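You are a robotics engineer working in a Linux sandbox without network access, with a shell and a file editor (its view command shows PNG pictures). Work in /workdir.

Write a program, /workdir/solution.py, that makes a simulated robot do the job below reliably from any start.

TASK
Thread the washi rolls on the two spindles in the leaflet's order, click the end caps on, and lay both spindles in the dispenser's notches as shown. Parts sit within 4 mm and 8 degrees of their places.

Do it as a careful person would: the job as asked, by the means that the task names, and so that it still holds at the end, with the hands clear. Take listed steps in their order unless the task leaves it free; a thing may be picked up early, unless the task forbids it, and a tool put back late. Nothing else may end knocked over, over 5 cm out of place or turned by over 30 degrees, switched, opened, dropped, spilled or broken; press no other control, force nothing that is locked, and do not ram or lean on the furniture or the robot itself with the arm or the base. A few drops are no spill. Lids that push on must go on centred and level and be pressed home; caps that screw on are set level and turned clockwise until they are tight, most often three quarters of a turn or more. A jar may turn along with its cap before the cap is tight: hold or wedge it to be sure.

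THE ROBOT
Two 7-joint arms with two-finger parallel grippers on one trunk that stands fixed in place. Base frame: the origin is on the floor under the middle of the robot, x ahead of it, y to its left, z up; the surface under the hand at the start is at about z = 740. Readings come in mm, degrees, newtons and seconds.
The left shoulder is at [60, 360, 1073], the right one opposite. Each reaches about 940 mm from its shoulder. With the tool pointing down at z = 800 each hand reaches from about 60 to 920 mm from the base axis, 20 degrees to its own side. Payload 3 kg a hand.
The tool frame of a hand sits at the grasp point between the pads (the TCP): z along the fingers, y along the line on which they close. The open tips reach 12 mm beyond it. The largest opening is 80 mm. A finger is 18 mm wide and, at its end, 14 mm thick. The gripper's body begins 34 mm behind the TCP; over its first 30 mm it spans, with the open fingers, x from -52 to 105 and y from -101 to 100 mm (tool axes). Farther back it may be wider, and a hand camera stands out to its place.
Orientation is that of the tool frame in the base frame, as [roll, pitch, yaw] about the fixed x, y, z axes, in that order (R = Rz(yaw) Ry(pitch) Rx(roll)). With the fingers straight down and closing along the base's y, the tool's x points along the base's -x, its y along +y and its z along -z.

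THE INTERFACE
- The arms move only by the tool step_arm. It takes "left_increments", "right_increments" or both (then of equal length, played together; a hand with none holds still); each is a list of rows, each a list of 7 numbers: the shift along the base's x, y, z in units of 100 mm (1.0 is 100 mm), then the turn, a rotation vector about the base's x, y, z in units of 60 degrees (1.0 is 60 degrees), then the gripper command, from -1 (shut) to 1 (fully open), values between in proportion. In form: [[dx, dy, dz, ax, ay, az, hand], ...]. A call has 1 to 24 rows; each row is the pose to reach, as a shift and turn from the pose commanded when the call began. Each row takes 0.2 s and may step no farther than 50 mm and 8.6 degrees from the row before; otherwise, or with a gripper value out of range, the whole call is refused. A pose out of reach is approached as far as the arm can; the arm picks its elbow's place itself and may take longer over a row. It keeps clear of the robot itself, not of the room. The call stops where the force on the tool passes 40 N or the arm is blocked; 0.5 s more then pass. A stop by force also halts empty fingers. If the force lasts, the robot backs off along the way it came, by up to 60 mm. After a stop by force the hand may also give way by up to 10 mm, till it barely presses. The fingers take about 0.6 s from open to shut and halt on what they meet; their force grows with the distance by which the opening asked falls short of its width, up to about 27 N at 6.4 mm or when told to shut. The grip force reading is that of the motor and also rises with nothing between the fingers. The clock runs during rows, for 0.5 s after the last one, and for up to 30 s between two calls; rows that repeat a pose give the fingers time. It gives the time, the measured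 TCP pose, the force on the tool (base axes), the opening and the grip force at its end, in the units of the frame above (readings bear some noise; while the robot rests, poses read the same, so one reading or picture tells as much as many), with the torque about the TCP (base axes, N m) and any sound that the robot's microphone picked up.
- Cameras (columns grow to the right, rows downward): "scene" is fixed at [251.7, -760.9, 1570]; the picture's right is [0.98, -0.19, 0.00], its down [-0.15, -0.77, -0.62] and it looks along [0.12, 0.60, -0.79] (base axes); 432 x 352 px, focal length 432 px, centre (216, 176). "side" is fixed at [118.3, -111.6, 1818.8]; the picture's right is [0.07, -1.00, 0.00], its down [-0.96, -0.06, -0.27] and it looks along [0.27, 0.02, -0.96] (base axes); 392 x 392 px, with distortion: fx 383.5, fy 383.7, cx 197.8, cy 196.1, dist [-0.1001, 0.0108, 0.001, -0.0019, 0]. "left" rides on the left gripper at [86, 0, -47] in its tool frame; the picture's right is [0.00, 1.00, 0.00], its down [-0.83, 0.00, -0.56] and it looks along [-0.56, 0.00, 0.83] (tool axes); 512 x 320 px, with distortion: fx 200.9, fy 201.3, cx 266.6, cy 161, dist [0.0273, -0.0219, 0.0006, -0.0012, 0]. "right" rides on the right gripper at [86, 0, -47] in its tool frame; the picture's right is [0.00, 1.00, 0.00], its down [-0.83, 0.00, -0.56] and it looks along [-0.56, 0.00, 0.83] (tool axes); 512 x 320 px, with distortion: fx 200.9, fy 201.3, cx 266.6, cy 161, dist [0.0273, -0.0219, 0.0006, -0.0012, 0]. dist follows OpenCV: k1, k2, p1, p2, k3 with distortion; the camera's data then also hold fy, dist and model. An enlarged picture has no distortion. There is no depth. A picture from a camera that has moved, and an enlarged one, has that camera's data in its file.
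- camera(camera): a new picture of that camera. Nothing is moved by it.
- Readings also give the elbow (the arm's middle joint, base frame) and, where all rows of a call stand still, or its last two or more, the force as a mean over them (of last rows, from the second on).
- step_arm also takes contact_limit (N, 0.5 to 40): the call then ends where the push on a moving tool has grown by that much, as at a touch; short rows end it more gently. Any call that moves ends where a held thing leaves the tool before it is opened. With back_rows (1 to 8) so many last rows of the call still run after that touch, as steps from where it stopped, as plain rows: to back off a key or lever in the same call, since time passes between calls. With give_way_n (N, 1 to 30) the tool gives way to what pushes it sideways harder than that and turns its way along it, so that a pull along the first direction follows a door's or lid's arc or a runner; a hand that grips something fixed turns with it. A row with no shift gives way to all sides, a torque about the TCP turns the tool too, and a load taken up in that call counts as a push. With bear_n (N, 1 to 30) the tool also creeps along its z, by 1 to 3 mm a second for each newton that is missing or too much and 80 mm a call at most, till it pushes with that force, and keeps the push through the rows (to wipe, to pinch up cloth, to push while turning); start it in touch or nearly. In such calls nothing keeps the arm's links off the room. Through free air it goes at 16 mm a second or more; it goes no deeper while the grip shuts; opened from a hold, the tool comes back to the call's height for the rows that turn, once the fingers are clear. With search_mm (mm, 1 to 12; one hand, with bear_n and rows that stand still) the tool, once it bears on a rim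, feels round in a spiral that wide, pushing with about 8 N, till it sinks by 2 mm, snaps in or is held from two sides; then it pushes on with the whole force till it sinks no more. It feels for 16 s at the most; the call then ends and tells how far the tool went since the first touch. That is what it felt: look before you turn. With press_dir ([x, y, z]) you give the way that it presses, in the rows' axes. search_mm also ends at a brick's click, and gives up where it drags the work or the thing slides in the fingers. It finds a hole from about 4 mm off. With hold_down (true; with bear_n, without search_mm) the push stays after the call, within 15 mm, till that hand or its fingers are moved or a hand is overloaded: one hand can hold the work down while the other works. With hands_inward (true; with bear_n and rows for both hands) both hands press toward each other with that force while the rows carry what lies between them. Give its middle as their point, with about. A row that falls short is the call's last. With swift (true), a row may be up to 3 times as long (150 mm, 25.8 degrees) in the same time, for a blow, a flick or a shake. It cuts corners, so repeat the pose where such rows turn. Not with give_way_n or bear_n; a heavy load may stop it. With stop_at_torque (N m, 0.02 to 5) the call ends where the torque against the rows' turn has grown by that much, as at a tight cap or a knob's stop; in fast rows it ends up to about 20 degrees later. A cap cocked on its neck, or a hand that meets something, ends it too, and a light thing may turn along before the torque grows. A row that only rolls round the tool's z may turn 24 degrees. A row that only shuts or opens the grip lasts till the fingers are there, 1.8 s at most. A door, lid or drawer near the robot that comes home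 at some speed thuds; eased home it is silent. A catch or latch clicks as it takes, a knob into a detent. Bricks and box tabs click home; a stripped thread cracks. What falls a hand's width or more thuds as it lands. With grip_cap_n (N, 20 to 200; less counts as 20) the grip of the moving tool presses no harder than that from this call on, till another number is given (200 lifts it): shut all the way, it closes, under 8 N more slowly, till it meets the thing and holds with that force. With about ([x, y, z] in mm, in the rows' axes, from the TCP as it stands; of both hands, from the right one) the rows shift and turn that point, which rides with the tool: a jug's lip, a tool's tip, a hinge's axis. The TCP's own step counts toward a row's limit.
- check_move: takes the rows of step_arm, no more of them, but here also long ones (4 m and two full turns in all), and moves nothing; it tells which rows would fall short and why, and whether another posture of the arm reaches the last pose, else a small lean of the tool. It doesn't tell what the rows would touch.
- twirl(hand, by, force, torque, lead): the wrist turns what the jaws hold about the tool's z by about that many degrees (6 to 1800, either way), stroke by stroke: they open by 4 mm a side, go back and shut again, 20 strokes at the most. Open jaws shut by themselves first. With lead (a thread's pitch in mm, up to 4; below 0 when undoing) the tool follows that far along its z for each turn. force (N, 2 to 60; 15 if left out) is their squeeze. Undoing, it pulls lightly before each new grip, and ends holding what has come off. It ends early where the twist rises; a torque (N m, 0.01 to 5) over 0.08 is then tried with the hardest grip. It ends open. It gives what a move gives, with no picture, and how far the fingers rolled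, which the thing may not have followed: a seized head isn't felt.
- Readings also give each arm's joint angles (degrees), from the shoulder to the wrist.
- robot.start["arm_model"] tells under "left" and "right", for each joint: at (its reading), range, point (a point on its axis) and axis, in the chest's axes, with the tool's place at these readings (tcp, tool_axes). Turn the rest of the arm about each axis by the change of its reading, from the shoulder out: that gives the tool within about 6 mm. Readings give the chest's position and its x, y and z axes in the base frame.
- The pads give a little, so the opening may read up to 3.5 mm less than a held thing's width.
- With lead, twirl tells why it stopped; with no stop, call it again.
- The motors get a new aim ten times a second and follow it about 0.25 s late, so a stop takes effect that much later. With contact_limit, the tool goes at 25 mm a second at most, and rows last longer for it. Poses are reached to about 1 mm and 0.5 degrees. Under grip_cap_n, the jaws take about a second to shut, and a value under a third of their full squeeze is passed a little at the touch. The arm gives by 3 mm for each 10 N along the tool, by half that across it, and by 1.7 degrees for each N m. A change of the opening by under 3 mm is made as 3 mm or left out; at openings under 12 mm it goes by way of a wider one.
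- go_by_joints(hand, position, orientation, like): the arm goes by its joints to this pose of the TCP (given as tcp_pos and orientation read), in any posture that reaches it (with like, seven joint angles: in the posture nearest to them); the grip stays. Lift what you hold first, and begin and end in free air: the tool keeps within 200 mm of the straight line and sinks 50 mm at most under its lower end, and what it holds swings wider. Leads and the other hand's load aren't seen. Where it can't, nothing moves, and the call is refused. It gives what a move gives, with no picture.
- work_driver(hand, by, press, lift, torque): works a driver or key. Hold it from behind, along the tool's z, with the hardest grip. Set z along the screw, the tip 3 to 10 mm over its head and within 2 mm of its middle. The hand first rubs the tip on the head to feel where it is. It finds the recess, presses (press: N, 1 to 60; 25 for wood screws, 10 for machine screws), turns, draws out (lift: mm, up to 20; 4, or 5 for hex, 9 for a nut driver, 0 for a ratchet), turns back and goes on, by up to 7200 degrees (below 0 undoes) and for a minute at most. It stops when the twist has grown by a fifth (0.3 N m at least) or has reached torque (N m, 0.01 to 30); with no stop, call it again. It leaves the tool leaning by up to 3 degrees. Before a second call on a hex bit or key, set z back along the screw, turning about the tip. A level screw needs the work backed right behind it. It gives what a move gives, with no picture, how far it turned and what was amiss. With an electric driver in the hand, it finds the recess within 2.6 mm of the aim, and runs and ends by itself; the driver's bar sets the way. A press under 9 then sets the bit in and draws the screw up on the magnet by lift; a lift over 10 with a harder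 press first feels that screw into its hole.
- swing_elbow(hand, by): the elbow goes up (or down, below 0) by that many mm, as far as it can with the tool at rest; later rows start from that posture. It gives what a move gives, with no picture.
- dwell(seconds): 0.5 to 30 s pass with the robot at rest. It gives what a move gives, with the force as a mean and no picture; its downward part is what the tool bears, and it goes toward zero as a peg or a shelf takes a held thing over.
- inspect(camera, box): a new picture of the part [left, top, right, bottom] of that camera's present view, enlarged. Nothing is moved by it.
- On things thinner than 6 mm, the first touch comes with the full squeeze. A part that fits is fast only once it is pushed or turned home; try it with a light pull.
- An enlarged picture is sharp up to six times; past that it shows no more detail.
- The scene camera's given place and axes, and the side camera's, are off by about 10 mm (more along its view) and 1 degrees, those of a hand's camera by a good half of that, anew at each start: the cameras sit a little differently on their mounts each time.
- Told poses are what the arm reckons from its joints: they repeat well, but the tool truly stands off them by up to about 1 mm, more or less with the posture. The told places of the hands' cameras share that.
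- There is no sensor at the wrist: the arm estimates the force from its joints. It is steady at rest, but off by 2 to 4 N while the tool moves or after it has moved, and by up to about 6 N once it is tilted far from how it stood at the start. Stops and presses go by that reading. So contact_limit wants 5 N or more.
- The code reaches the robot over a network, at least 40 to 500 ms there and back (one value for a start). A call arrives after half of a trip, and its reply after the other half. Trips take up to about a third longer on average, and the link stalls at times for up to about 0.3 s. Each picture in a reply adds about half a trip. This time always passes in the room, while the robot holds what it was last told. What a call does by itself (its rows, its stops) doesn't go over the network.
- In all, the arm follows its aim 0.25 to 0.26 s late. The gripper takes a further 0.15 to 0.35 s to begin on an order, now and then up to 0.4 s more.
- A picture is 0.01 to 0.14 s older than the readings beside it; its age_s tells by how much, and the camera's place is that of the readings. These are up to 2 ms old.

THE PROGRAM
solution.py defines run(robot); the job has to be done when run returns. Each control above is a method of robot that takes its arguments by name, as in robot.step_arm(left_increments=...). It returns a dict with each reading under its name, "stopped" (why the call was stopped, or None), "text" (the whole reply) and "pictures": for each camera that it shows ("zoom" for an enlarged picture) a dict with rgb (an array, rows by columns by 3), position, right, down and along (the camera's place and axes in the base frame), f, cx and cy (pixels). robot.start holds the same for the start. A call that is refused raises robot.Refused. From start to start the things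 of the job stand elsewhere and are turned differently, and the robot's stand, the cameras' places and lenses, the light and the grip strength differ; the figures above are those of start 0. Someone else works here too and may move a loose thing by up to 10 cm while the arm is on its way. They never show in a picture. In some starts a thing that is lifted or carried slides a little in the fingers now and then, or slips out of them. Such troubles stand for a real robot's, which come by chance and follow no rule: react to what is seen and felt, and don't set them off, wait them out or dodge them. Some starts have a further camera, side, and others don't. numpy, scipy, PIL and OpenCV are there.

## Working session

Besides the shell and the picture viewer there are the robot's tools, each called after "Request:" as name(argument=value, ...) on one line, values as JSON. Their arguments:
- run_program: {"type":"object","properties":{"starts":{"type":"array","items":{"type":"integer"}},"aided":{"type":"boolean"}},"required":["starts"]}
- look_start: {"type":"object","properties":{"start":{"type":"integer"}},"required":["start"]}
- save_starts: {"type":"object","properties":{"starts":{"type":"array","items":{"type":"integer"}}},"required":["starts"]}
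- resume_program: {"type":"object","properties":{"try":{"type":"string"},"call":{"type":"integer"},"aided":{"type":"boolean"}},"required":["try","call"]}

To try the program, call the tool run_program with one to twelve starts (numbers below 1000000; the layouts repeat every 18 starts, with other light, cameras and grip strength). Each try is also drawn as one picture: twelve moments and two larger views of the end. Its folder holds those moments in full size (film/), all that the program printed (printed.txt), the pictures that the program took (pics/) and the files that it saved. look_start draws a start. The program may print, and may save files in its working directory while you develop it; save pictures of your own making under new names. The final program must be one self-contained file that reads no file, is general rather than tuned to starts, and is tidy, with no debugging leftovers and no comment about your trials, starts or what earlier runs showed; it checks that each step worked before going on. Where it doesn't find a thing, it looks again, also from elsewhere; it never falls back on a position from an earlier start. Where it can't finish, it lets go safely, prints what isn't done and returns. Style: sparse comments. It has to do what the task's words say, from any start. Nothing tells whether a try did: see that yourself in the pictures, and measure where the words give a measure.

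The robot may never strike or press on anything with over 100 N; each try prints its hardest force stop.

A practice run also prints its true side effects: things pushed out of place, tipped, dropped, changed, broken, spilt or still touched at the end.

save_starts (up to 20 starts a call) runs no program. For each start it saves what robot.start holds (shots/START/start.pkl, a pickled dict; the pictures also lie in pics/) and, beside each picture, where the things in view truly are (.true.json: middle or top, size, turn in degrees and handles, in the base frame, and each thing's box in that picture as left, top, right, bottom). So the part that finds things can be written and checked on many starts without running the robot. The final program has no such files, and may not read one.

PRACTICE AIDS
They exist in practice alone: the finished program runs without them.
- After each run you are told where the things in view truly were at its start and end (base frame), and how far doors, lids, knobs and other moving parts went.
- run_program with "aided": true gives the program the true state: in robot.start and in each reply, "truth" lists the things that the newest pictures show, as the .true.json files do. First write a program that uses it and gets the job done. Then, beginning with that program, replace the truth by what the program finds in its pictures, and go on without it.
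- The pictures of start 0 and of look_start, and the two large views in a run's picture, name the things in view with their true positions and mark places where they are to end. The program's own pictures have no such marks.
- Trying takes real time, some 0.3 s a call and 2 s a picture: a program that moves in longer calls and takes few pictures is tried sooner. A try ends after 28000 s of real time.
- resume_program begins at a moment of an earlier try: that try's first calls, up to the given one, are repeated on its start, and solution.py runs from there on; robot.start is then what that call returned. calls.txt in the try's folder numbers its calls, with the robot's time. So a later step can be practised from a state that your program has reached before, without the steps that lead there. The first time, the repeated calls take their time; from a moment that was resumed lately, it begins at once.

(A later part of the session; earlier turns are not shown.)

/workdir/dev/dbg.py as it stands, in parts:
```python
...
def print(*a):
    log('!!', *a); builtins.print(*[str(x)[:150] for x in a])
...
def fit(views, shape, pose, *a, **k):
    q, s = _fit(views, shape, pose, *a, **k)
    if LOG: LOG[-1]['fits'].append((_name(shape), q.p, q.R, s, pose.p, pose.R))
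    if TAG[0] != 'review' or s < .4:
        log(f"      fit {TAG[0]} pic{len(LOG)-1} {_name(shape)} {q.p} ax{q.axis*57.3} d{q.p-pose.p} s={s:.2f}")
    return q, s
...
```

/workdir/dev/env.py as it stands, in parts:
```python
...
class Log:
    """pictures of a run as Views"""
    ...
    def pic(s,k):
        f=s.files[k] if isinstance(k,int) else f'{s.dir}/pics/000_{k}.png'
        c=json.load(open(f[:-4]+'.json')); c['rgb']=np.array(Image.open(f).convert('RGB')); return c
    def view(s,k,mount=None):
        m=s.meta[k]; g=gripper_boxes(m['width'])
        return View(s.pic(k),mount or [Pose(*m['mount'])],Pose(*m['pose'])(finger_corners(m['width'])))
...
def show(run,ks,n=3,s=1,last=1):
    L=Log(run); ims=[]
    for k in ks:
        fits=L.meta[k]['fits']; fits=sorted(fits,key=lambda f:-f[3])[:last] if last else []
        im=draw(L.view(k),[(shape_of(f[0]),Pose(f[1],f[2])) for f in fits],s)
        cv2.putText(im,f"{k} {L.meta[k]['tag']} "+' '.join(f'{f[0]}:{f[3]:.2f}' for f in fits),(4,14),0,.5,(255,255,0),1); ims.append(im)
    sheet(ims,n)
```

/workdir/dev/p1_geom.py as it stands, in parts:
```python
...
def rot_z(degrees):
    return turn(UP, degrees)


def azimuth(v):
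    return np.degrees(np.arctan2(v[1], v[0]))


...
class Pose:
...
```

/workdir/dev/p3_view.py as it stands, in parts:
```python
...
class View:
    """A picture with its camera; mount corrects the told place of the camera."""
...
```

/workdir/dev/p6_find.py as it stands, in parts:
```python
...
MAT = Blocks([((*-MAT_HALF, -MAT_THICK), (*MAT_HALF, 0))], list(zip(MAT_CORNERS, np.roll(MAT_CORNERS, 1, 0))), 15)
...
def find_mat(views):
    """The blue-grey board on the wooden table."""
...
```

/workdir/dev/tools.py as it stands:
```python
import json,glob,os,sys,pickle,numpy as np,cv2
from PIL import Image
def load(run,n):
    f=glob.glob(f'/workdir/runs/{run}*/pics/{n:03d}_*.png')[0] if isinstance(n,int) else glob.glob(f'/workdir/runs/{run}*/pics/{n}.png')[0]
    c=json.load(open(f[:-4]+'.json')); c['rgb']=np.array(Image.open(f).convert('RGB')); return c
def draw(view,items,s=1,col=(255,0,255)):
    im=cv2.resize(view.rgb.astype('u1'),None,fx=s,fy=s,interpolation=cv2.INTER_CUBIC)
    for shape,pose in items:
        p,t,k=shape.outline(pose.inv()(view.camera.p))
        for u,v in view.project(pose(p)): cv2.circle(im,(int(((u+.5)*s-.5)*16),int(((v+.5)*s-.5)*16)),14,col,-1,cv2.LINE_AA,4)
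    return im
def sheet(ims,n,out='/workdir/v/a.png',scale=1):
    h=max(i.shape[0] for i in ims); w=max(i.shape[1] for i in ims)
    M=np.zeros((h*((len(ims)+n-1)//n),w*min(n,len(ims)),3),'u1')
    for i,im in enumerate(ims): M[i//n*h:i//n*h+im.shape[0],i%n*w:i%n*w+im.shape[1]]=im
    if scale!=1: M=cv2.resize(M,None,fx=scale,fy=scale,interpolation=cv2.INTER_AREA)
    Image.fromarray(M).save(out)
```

```bash
cd /workdir/runs/009_start3; sed -n '179,200p;283,296p;355,375p' log.txt | cut -c1-200; grep -h -B1 -A1 "[0-9]s [lr] t" ../009*/log.txt | cut -c1-150
```

```text
> take spindle
   #112 r t147 [559.5, -527.6, 1060.7] [180, 0, 180] Fz0.7 w53.6 J[-9, -2, -8, 123, 0, 59, -18]  
   #113 l t149 [455.8, 135.3, 894.6] [-180, -1, 150] Fz-0.1 w42.0 J[24, 2, 5, 145, 0, 32, 0]  
      fit measure pic64 SPINDLE [456.1 135.  747.6] ax[ 0.  -0.1 57.3] d[ 0.6  0.2 -0.5] s=0.78
   #116 l t151 [455.8, 135.1, 855.6] [180, 0, 150] Fz0.3 w42.0 J[24, 8, 5, 146, -1, 25, 1]  
      fit measure pic65 SPINDLE [456.4 134.9 747.8] ax[ 0.1 -0.2 57.3] d[ 0.3 -0.1  0.2] s=0.78
   #118 l t153 [456.4, 134.8, 833.8] [-180, 0, 150] Fz0.1 w42.0 J[24, 12, 4, 145, -2, 22, 1]  
   #119 l t154 [456.4, 134.7, 834.2] [-180, 0, 150] Fz0.0 w36.8 J[24, 12, 4, 145, -2, 22, 1] stopped in row 1 (left hand): the force on the tool passed its limit at 41 N (the readings are from after t
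!! the fingers missed the spindle
   #120 l t155 [456.3, 134.6, 834.2] [-180, 0, 150] Fz-0.1 w47.0 J[24, 12, 5, 145, -2, 22, 1]  
   #121 l t157 [456.4, 134.7, 894.6] [-180, 0, 150] Fz0.6 w47.0 J[23, 2, 5, 145, 0, 31, 0]  
   #122 l t159 [472.8, 193.9, 991.0] [180, -30, -135] Fz-1.3 w47.0 J[14, -2, -2, 133, 26, 68, 43]  
      fit identify pic67 ROLL [456.3 132.8 748.7] ax[-0.  -0.1 57.3] d[-2.2  2.5  0. ] s=0.16
   #125 l t162 [622.0, 141.0, 990.4] [-180, -30, 180] Fz0.1 w47.0 J[16, 32, 1, 81, 8, 94, 17]  
      fit identify pic69 ROLL [414.3 132.1 748.7] ax[ 0.2  0.1 57.3] d[-2.  -0.9  0. ] s=0.11
      fit identify pic69 ROLL [422.5 130.6 746.7] ax[-20.3   0.3  53.6] d[ 0.2 -2.7  0. ] s=0.07
      fit identify pic69 CAP [414.7 132.3 748.7] ax[-0.  -0.  57.3] d[-1.6 -0.7  0.1] s=0.20
      fit identify pic69 CAP [420.3 131.8 746.7] ax[-21.6   1.7  53.1] d[-2.  -1.5  0. ] s=0.14
      fit identify pic70 ROLL [453.6 137.  748.7] ax[-0.  -0.1 57.3] d[-3.  -3.7  0. ] s=0.14
      fit identify pic70 SOCKET [454.  136.3 748.7] ax[ 0.   0.1 57.3] d[-2.5 -4.3  0. ] s=0.20
   #129 l t165 [436.7, 24.1, 990.6] [180, -30, 180] Fz-0.8 w47.0 J[26, 12, 9, 113, 15, 79, 29]  
      fit find_wood pic71 SPINDLE [455.  135.3 748.5] ax[ 0.1 -0.1 57.3] d[-0.2  0.2 -0.1] s=0.69
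  < move orange roll cost 11.6 right side -180 pitch -6 cpu0.5
> take orange roll
   #199 l t248 [559.2, 352.5, 1059.6] [-180, 0, 180] Fz-0.9 w54.2 J[7, -7, -6, 129, 0, 58, 1]  
   #200 r t250 [762.8, -350.7, 896.1] [-179, 6, -180] Fz2.9 w58.0 J[1, 35, -1, 95, 0, 43, 0]  
      fit measure pic100 ROLL [ 760.9 -350.8  748.5] ax[23.3  0.8 52.3] d[ 0.8  0.  -0.2] s=0.88
      tape  orange 0.08 yellow 0.28 tape[169.9  98.3  33.1] core[173.9 168.5 148.9] at[ 760.9 -350.8  748.5]
   #203 r t256 [763.5, -351.1, 779.0] [-180, 6, -180] Fz2.4 w58.0 J[1, 48, 0, 93, 0, 33, 0]  
      fit measure pic101 ROLL [ 760.3 -350.9  749. ] ax[23.4  0.8 52.3] d[-0.5 -0.1  0.4] s=0.88
      tape  orange 0.15 yellow 0.33 tape[102.3  53.6  15.2] core[115.4 102.5  82.2] at[ 760.3 -350.9  749. ]
   #205 r t258 [762.9, -350.9, 762.8] [-179, 6, -180] Fz0.2 w58.0 J[1, 49, -1, 92, 0, 31, 0] stopped in row 3 (right hand): TOUCH 
!! the right hand met something on its way down: stopped in row 3 (right hand): the force on the tool changed by as much as was asked; the commanded pose now lies on the row's line, as far along as th
   #206 r t260 [762.9, -350.9, 762.9] [-179, 6, -180] Fz0.5 w68.1 J[1, 49, -1, 92, 0, 31, 0]  
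   #207 r t261 [763.1, -350.8, 895.8] [-179, 6, -180] Fz1.2 w68.1 J[1, 35, -1, 95, 0, 42, 0]  
> thread spindle orange roll
> take orange roll
   #240 r t313 [763.6, -350.3, 896.0] [-179, 6, 180] Fz1.1 w58.0 J[2, 35, -1, 95, 0, 43, 1]  
      fit measure pic115 ROLL [ 760.7 -350.8  748.9] ax[23.3  0.7 52.4] d[ 0.2  0.  -0.1] s=0.89
      tape  orange 0.08 yellow 0.28 tape[159.9  92.2  30.9] core[163.9 158.4 140. ] at[ 760.7 -350.8  748.9]
   #243 r t319 [763.4, -350.8, 780.4] [-179, 6, 180] Fz0.3 w58.0 J[2, 47, -1, 93, 0, 32, 1]  
      fit measure pic116 ROLL [ 760.3 -350.8  748.9] ax[23.3  0.8 52.3] d[-0.3 -0.   0. ] s=0.88
      tape  orange 0.19 yellow 0.35 tape[96.1 49.5 13. ] core[110.6  96.8  76.8] at[ 760.3 -350.8  748.9]
   #245 r t321 [763.6, -350.6, 763.0] [-179, 6, -180] Fz0.9 w58.0 J[1, 49, 0, 92, 0, 31, 1] stopped in row 3 (right hand): TOUCH 
!! the right hand met something on its way down: stopped in row 3 (right hand): the force on the tool changed by as much as was asked; the commanded pose now lies on the row's line, as far along as th
!! Stopped: the right hand met something on its way down: stopped in row 3 (right hand): the force on the tool changed by as much as was asked; the commanded pose now lies on the row's line, as far al
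   #246 r t322 [763.6, -350.6, 763.1] [-179, 6, -180] Fz0.4 w67.9 J[1, 49, 0, 92, 0, 31, 1]  
   #247 r t324 [763.4, -350.7, 895.8] [-179, 6, -180] Fz1.3 w67.9 J[1, 35, -1, 95, 0, 42, 1]  
   #248 r t326 [559.6, -527.9, 1059.9] [180, 0, -180] Fz0.9 w67.9 J[-11, -3, -7, 123, 0, 58, -18]  
   #463 l t616 [563.8, 76.2, 944.9] [180, 53, 50] Fz0.0 w57.7 J[-40, 52, 66, 107, 3, 64, -108]  
   #464s l t617 [563.7, 75.2, 944.2] [180, 53, 50] Fz-0.8 w57.7 J[-4, 29, 23, 105, 38, 75, -131]  
      fit measure pic199 L6 [563.6  72.8 748.6] ax[-0.1  0.1 57.3] d[ 0.8 -0.5 -0.5] s=0.92
--
   #211 r t317 [350.4, 355.6, 898.0] [179, -21, 0] Fz-1.5 w58.1 J[49, 55, 35, 69, -55, 66, -83]  
   #212s r t318 [350.0, 355.4, 898.2] [179, -21, 0] Fz-1.4 w58.1 J[49, 55, 35, 69, -55, 66, -83]  
      fit measure pic103 ROLL [353.8 354.9 748.3] ax[-20.7   0.8  53.4] d[ 0.2 -0.4  0.6] s=0.89
--
   #407 r t626 [462.4, 211.2, 930.8] [179, 45, -70] Fz0.0 w57.6 J[10, 38, 45, 107, 33, 27, -94]  
   #408s r t627 [462.5, 211.4, 930.8] [179, 46, -70] Fz0.8 w57.6 J[30, 31, 22, 105, 54, 35, -106]  
      fit measure pic177 L6 [460.7 213.2 748.9] ax[ 0.3 -0.3 57.3] d[-0.2 -0.2 -0.3] s=0.69
```

```bash
cd /workdir/runs; grep -h "MAT" 009_start*/log.txt | cut -c1-120; grep -B1 "review lost" 009_start4/log.txt | cut -c1-140 | head -24; cd ../dev; python3 - <<'E'
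exec(open('env.py').read())
show('009_start4',[43,44,48,76],2,1.5,last=0)
for r in ('009_start1','009_start2','009_start3','009_start4'):
    L=Log(r)
    for m in L.meta:
        for f in m['fits']:
            if f[0]=='MAT': print(r,f[1],azimuth(f[2][:,0]))
E
```

```text
      fit  pic18 MAT [604.7 -43.4 749.1] ax[ 0.  -0.  57.3] d[  4.7 -11.4  -0. ] s=0.80
      fit  pic45 MAT [605.1 -43.5 749.1] ax[ 0.  -0.  57.3] d[ 0.4 -0.1  0. ] s=0.81
      fit  pic20 MAT [500.7  95.9 749.1] ax[ 0.   0.  57.3] d[ 8.7  1.9 -0. ] s=0.73
      fit  pic47 MAT [501.6  95.9 749.1] ax[ 0.   0.  57.3] d[ 0.9 -0.  -0. ] s=0.70
      fit  pic19 MAT [573.7 -61.9 748.7] ax[ 0.  -0.  57.3] d[-2.3  0.1  0. ] s=0.26
      fit  pic58 MAT [574.1 -62.4 748.7] ax[ 0.   0.  57.3] d[ 0.4 -0.4 -0. ] s=0.24
      fit  pic19 MAT [704.3 -48.7 749.5] ax[ 0.   0.  57.3] d[-3.7  1.3 -0. ] s=0.67
      fit  pic42 MAT [704.3 -48.4 749.5] ax[ 0.   0.  57.3] d[-0.1  0.4 -0. ] s=0.68
      fit review pic43 ROLL [ 702.  -378.6  748.9] ax[ 0.5 -0.5 57.3] d[ 0.1  0.4 -0.1] s=0.25
!! review lost pink roll [ 701.8 -379.   749. ] pic43
--
      fit review pic44 ROLL [ 548.2 -155.7  748.4] ax[-20.4  -0.9  53.5] d[-0.7 -0.1  0. ] s=0.29
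!! review lost orange roll [ 548.9 -155.5  748.3] pic44
--
      fit review pic47 ROLL [ 546.3 -159.2  749.3] ax[-20.3  -0.8  53.6] d[ 0.8 -0.2 -0. ] s=0.20
!! review lost orange roll [ 545.4 -159.   749.4] pic47
--
      fit review pic48 ROLL [ 586.4 -407.   749.2] ax[ 0.3 -0.2 57.3] d[ 0.4 -0.2  0.1] s=0.29
!! review lost black roll [ 586.  -406.8  749.2] pic48
--
      fit review pic51 ROLL [ 702.3 -380.5  749.6] ax[-0.5  0.1 57.3] d[-0.5  0.3 -0.2] s=0.21
!! review lost pink roll [ 702.7 -380.7  749.8] pic51
--
      fit review pic76 ROLL [ 548.9 -155.5  748.5] ax[-20.   -0.6  53.7] d[-0.7  0.9 -0.3] s=0.29
!! review lost orange roll [ 549.6 -156.3  748.7] pic76
--
      fit review pic79 ROLL [ 548.9 -155.4  748.5] ax[-20.1  -0.5  53.7] d[-0.5  0.8 -0.3] s=0.28
!! review lost orange roll [ 549.4 -156.2  748.8] pic79
--
      fit review pic82 ROLL [ 548.8 -155.4  748.7] ax[-20.   -0.7  53.7] d[-0.6  0.7 -0.2] s=0.29
!! review lost orange roll [ 549.4 -156.2  748.9] pic82
--
009_start1 [604.66 -43.38 749.1 ] -1.360524003061627
009_start1 [605.1  -43.46 749.1 ] -1.334177454099844
009_start2 [500.75  95.92 749.09] -2.2073340749128367
009_start2 [501.62  95.91 749.09] -2.215033888854115
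009_start3 [573.71 -61.95 748.66] 2.491912936507936
009_start3 [574.13 -62.37 748.66] 2.261655147251855
009_start4 [704.34 -48.72 749.52] 1.362872993667683
009_start4 [704.26 -48.35 749.52] 1.3270103640101127
```

View /workdir/v/a.png

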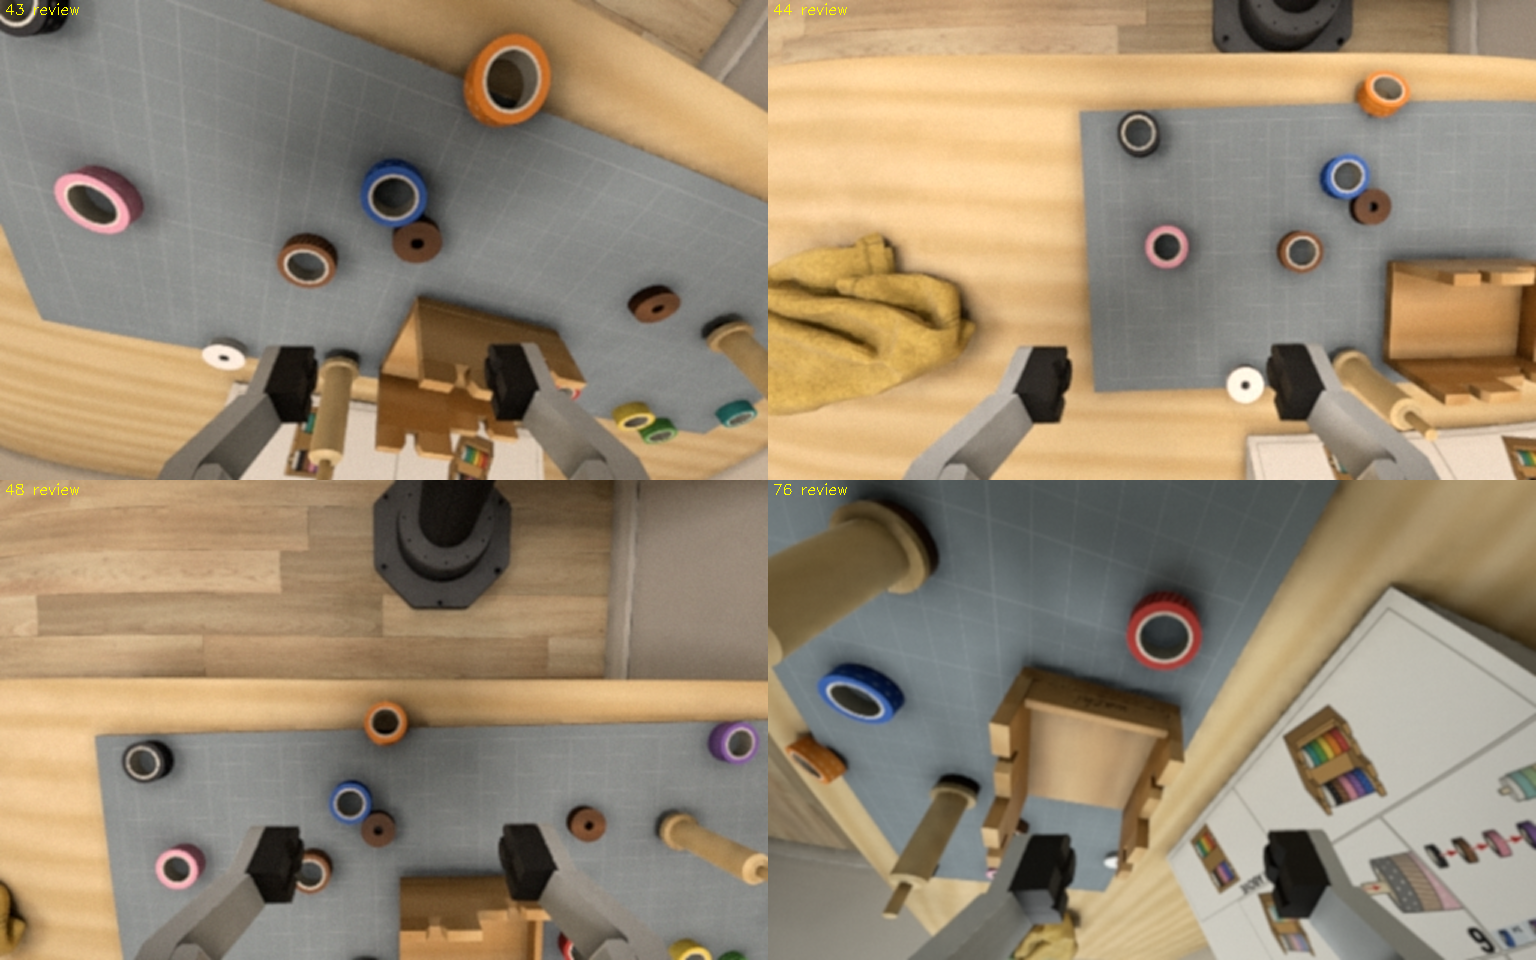

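```bash
cd /workdir/runs/009_start1; for n in $(grep -n '!!' log.txt | cut -d: -f1); do sed -n "$((n-6)),$((n+2))p" log.txt | cut -c1-190; echo ....; done
```

```text
   #117 r t151 [578.7, -365.1, 857.4] [-180, 0, 180] Fz0.5 w42.1 J[-6, 15, 5, 134, -3, 30, 2]  
      fit measure pic61 SPINDLE [ 578.5 -365.2  748.9] ax[ 0.1 -0.  57.3] d[ 0.1 -0.2 -0.1] s=0.81
   #119 r t153 [579.1, -365.2, 835.3] [180, 0, -180] Fz1.3 w42.1 J[-6, 19, 5, 133, -3, 27, 2]  
   #120 r t155 [579.2, -365.2, 835.5] [180, 0, -180] Fz1.4 w26.9 J[-6, 19, 5, 133, -3, 27, 2]  
   #121 r t156 [578.7, -365.1, 854.9] [180, 0, -180] Fz0.9 w26.9 J[-6, 16, 5, 133, -3, 30, 1]  
   #122 r t158 [578.4, -365.6, 965.7] [180, 0, -180] Fz0.2 w0.0 J[-7, 3, 6, 131, 0, 45, 0] stopped in row 5 (right hand): the held thing left the tool 
!! the spindle left the fingers
   #123 r t160 [578.6, -365.6, 966.2] [180, 0, 180] Fz-0.4 w10.1 J[-7, 3, 6, 131, 0, 45, 0]  
   #124 r t161 [613.1, -370.3, 981.5] [-180, -30, 180] Fz-0.1 w10.1 J[-6, 24, 5, 95, -2, 89, 0]  
....
   #206 l t272 [470.0, 125.6, 786.7] [180, -10, 150] Fz1.8 w58.5 J[19, 23, 9, 134, -7, 32, 5]  
      fit measure pic98 ROLL [470.1 124.5 748.9] ax[ 0.1 -0.2 57.3] d[ 0.2 -1.2 -0. ] s=0.03
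      fit measure pic98 ROLL [476.6 126.1 748.9] ax[ 0.1 -0.2 57.3] d[-0.2  0.4 -0. ] s=0.03
      fit measure pic98 ROLL [470.2 132.1 749. ] ax[ 0.1 -0.2 57.3] d[ 0.3 -0.5  0. ] s=0.01
      fit measure pic98 ROLL [462.9 124.5 749. ] ax[ 0.1 -0.2 57.3] d[ 0.  -1.2  0. ] s=0.02
      fit measure pic98 ROLL [470.  119.5 748.9] ax[ 0.1 -0.2 57.3] d[ 0.1  0.9 -0. ] s=0.01
!! the yellow roll isn't where it was
   #208 l t273 [470.4, 125.4, 786.9] [180, -10, 150] Fz1.1 w68.6 J[19, 23, 9, 134, -7, 32, 5]  
   #209 l t275 [470.0, 125.3, 896.8] [180, -10, 150] Fz-2.5 w68.6 J[17, 8, 12, 135, -2, 46, 1]  
....
      fit measure pic121 ROLL [610.5 177.1 748.9] ax[ 0.  -0.2 57.3] d[-0.  -0.2 -0. ] s=0.82
      tape  teal 0.07 blue 0.49 tape[19.9 85.1 80. ] core[140.7 141.1 122. ] at[610.5 177.1 748.9]
   #264 l t352 [610.4, 176.8, 763.3] [180, 0, -170] Fz2.1 w57.7 J[14, 36, 4, 118, -5, 25, 32]  
   #265 l t354 [610.4, 176.9, 763.3] [180, 0, -170] Fz2.1 w42.9 J[14, 35, 4, 118, -5, 25, 32]  
   #266 l t356 [610.7, 177.0, 782.9] [180, 0, -170] Fz-0.6 w42.9 J[13, 33, 4, 119, -5, 27, 32]  
   #267 l t358 [610.9, 177.0, 896.8] [180, 0, -170] Fz0.4 w32.0 J[12, 19, 5, 120, -3, 40, 30] stopped in row 5 (left hand): the held thing left the tool {'heard': 'thud'}
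!! the left hand stopped while rising: stopped in row 5 (left hand): the held thing left the tool; the commanded pose is now the measured one
> set_down left
   #268 l t358 [610.4, 176.1, 898.1] [180, 0, -170] Fz0.3 w0.0 J[12, 19, 5, 120, -3, 40, 30]  
....
   #265 l t354 [610.4, 176.9, 763.3] [180, 0, -170] Fz2.1 w42.9 J[14, 35, 4, 118, -5, 25, 32]  
   #266 l t356 [610.7, 177.0, 782.9] [180, 0, -170] Fz-0.6 w42.9 J[13, 33, 4, 119, -5, 27, 32]  
   #267 l t358 [610.9, 177.0, 896.8] [180, 0, -170] Fz0.4 w32.0 J[12, 19, 5, 120, -3, 40, 30] stopped in row 5 (left hand): the held thing left the tool {'heard': 'thud'}
!! the left hand stopped while rising: stopped in row 5 (left hand): the held thing left the tool; the commanded pose is now the measured one
> set_down left
   #268 l t358 [610.4, 176.1, 898.1] [180, 0, -170] Fz0.3 w0.0 J[12, 19, 5, 120, -3, 40, 30]  
!! the teal roll left the fingers
   #269 l t360 [610.4, 176.1, 898.0] [180, 0, -170] Fz0.3 w10.1 J[12, 19, 5, 120, -3, 40, 30]  
   #270 l t361 [664.0, 157.7, 997.1] [-180, -30, 180] Fz-1.7 w10.1 J[9, 40, 9, 68, 3, 99, 17]  
....
```

```bash
cd /workdir/dev; cat > t_mat2.py <<'E'
exec(open('env.py').read())
import time
for r,T in (('009_start1',(606,-44)),('009_start2',(502,96)),('009_start3',(595,-62)),('009_start4',(705,-50))):
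    L=Log(r)
    m0,s0=find_mat([View(L.pic(n)) for n in ('scene','left','right')])
    last={h:[m for m in L.meta if m.get('hand')==h][-1]['mount'] for h in('left','right')}
    ks=[k for k,m in enumerate(L.meta[:22]) if not m['zoom']]
    V=[L.view(k,[Pose(*last[L.meta[k]['hand']])]) for k in ks[:4]]
    t=time.time(); m1,s1=find_mat(V); t=time.time()-t
    m1.p[2]=749
    m2,s2=fit(V,MAT,m1,(20,20,.01,.01,.01,2),(15,10,5,2))
    print(r,ks[:4],m0.p[:2]-T,round(s0,2),m1.p[:2]-T,azimuth(m1.R[:,0]),round(s1,2),m2.p[:2]-T,round(s2,2),round(t,1))
    if r[-1]=='3': sheet([draw(v,[(MAT,Pose([574,-62,749],rot_z(2.3)))],1) for v in V],2)
E
python3 t_mat2.py
```

```text
009_start1 [0, 9, 17, 18] [-6. 12.] 0.61 [0. 0.] -1.5000000000000002 0.69 [-1.    0.54] 0.82 0.3
009_start2 [0, 11, 19, 20] [-10.  -2.] 0.64 [-4. -2.] -1.5000000000000002 0.67 [-0.76  0.36] 0.73 0.3
009_start3 [0, 10, 18, 19] [-19.   0.] 0.55 [-1.  0.] 1.5000000000000002 0.61 [0.11 0.43] 0.79 0.3
009_start4 [0, 8, 18, 19] [3. 0.] 0.61 [-3.  0.] 1.5000000000000002 0.69 [-0.74  1.7 ] 0.6 0.3
```

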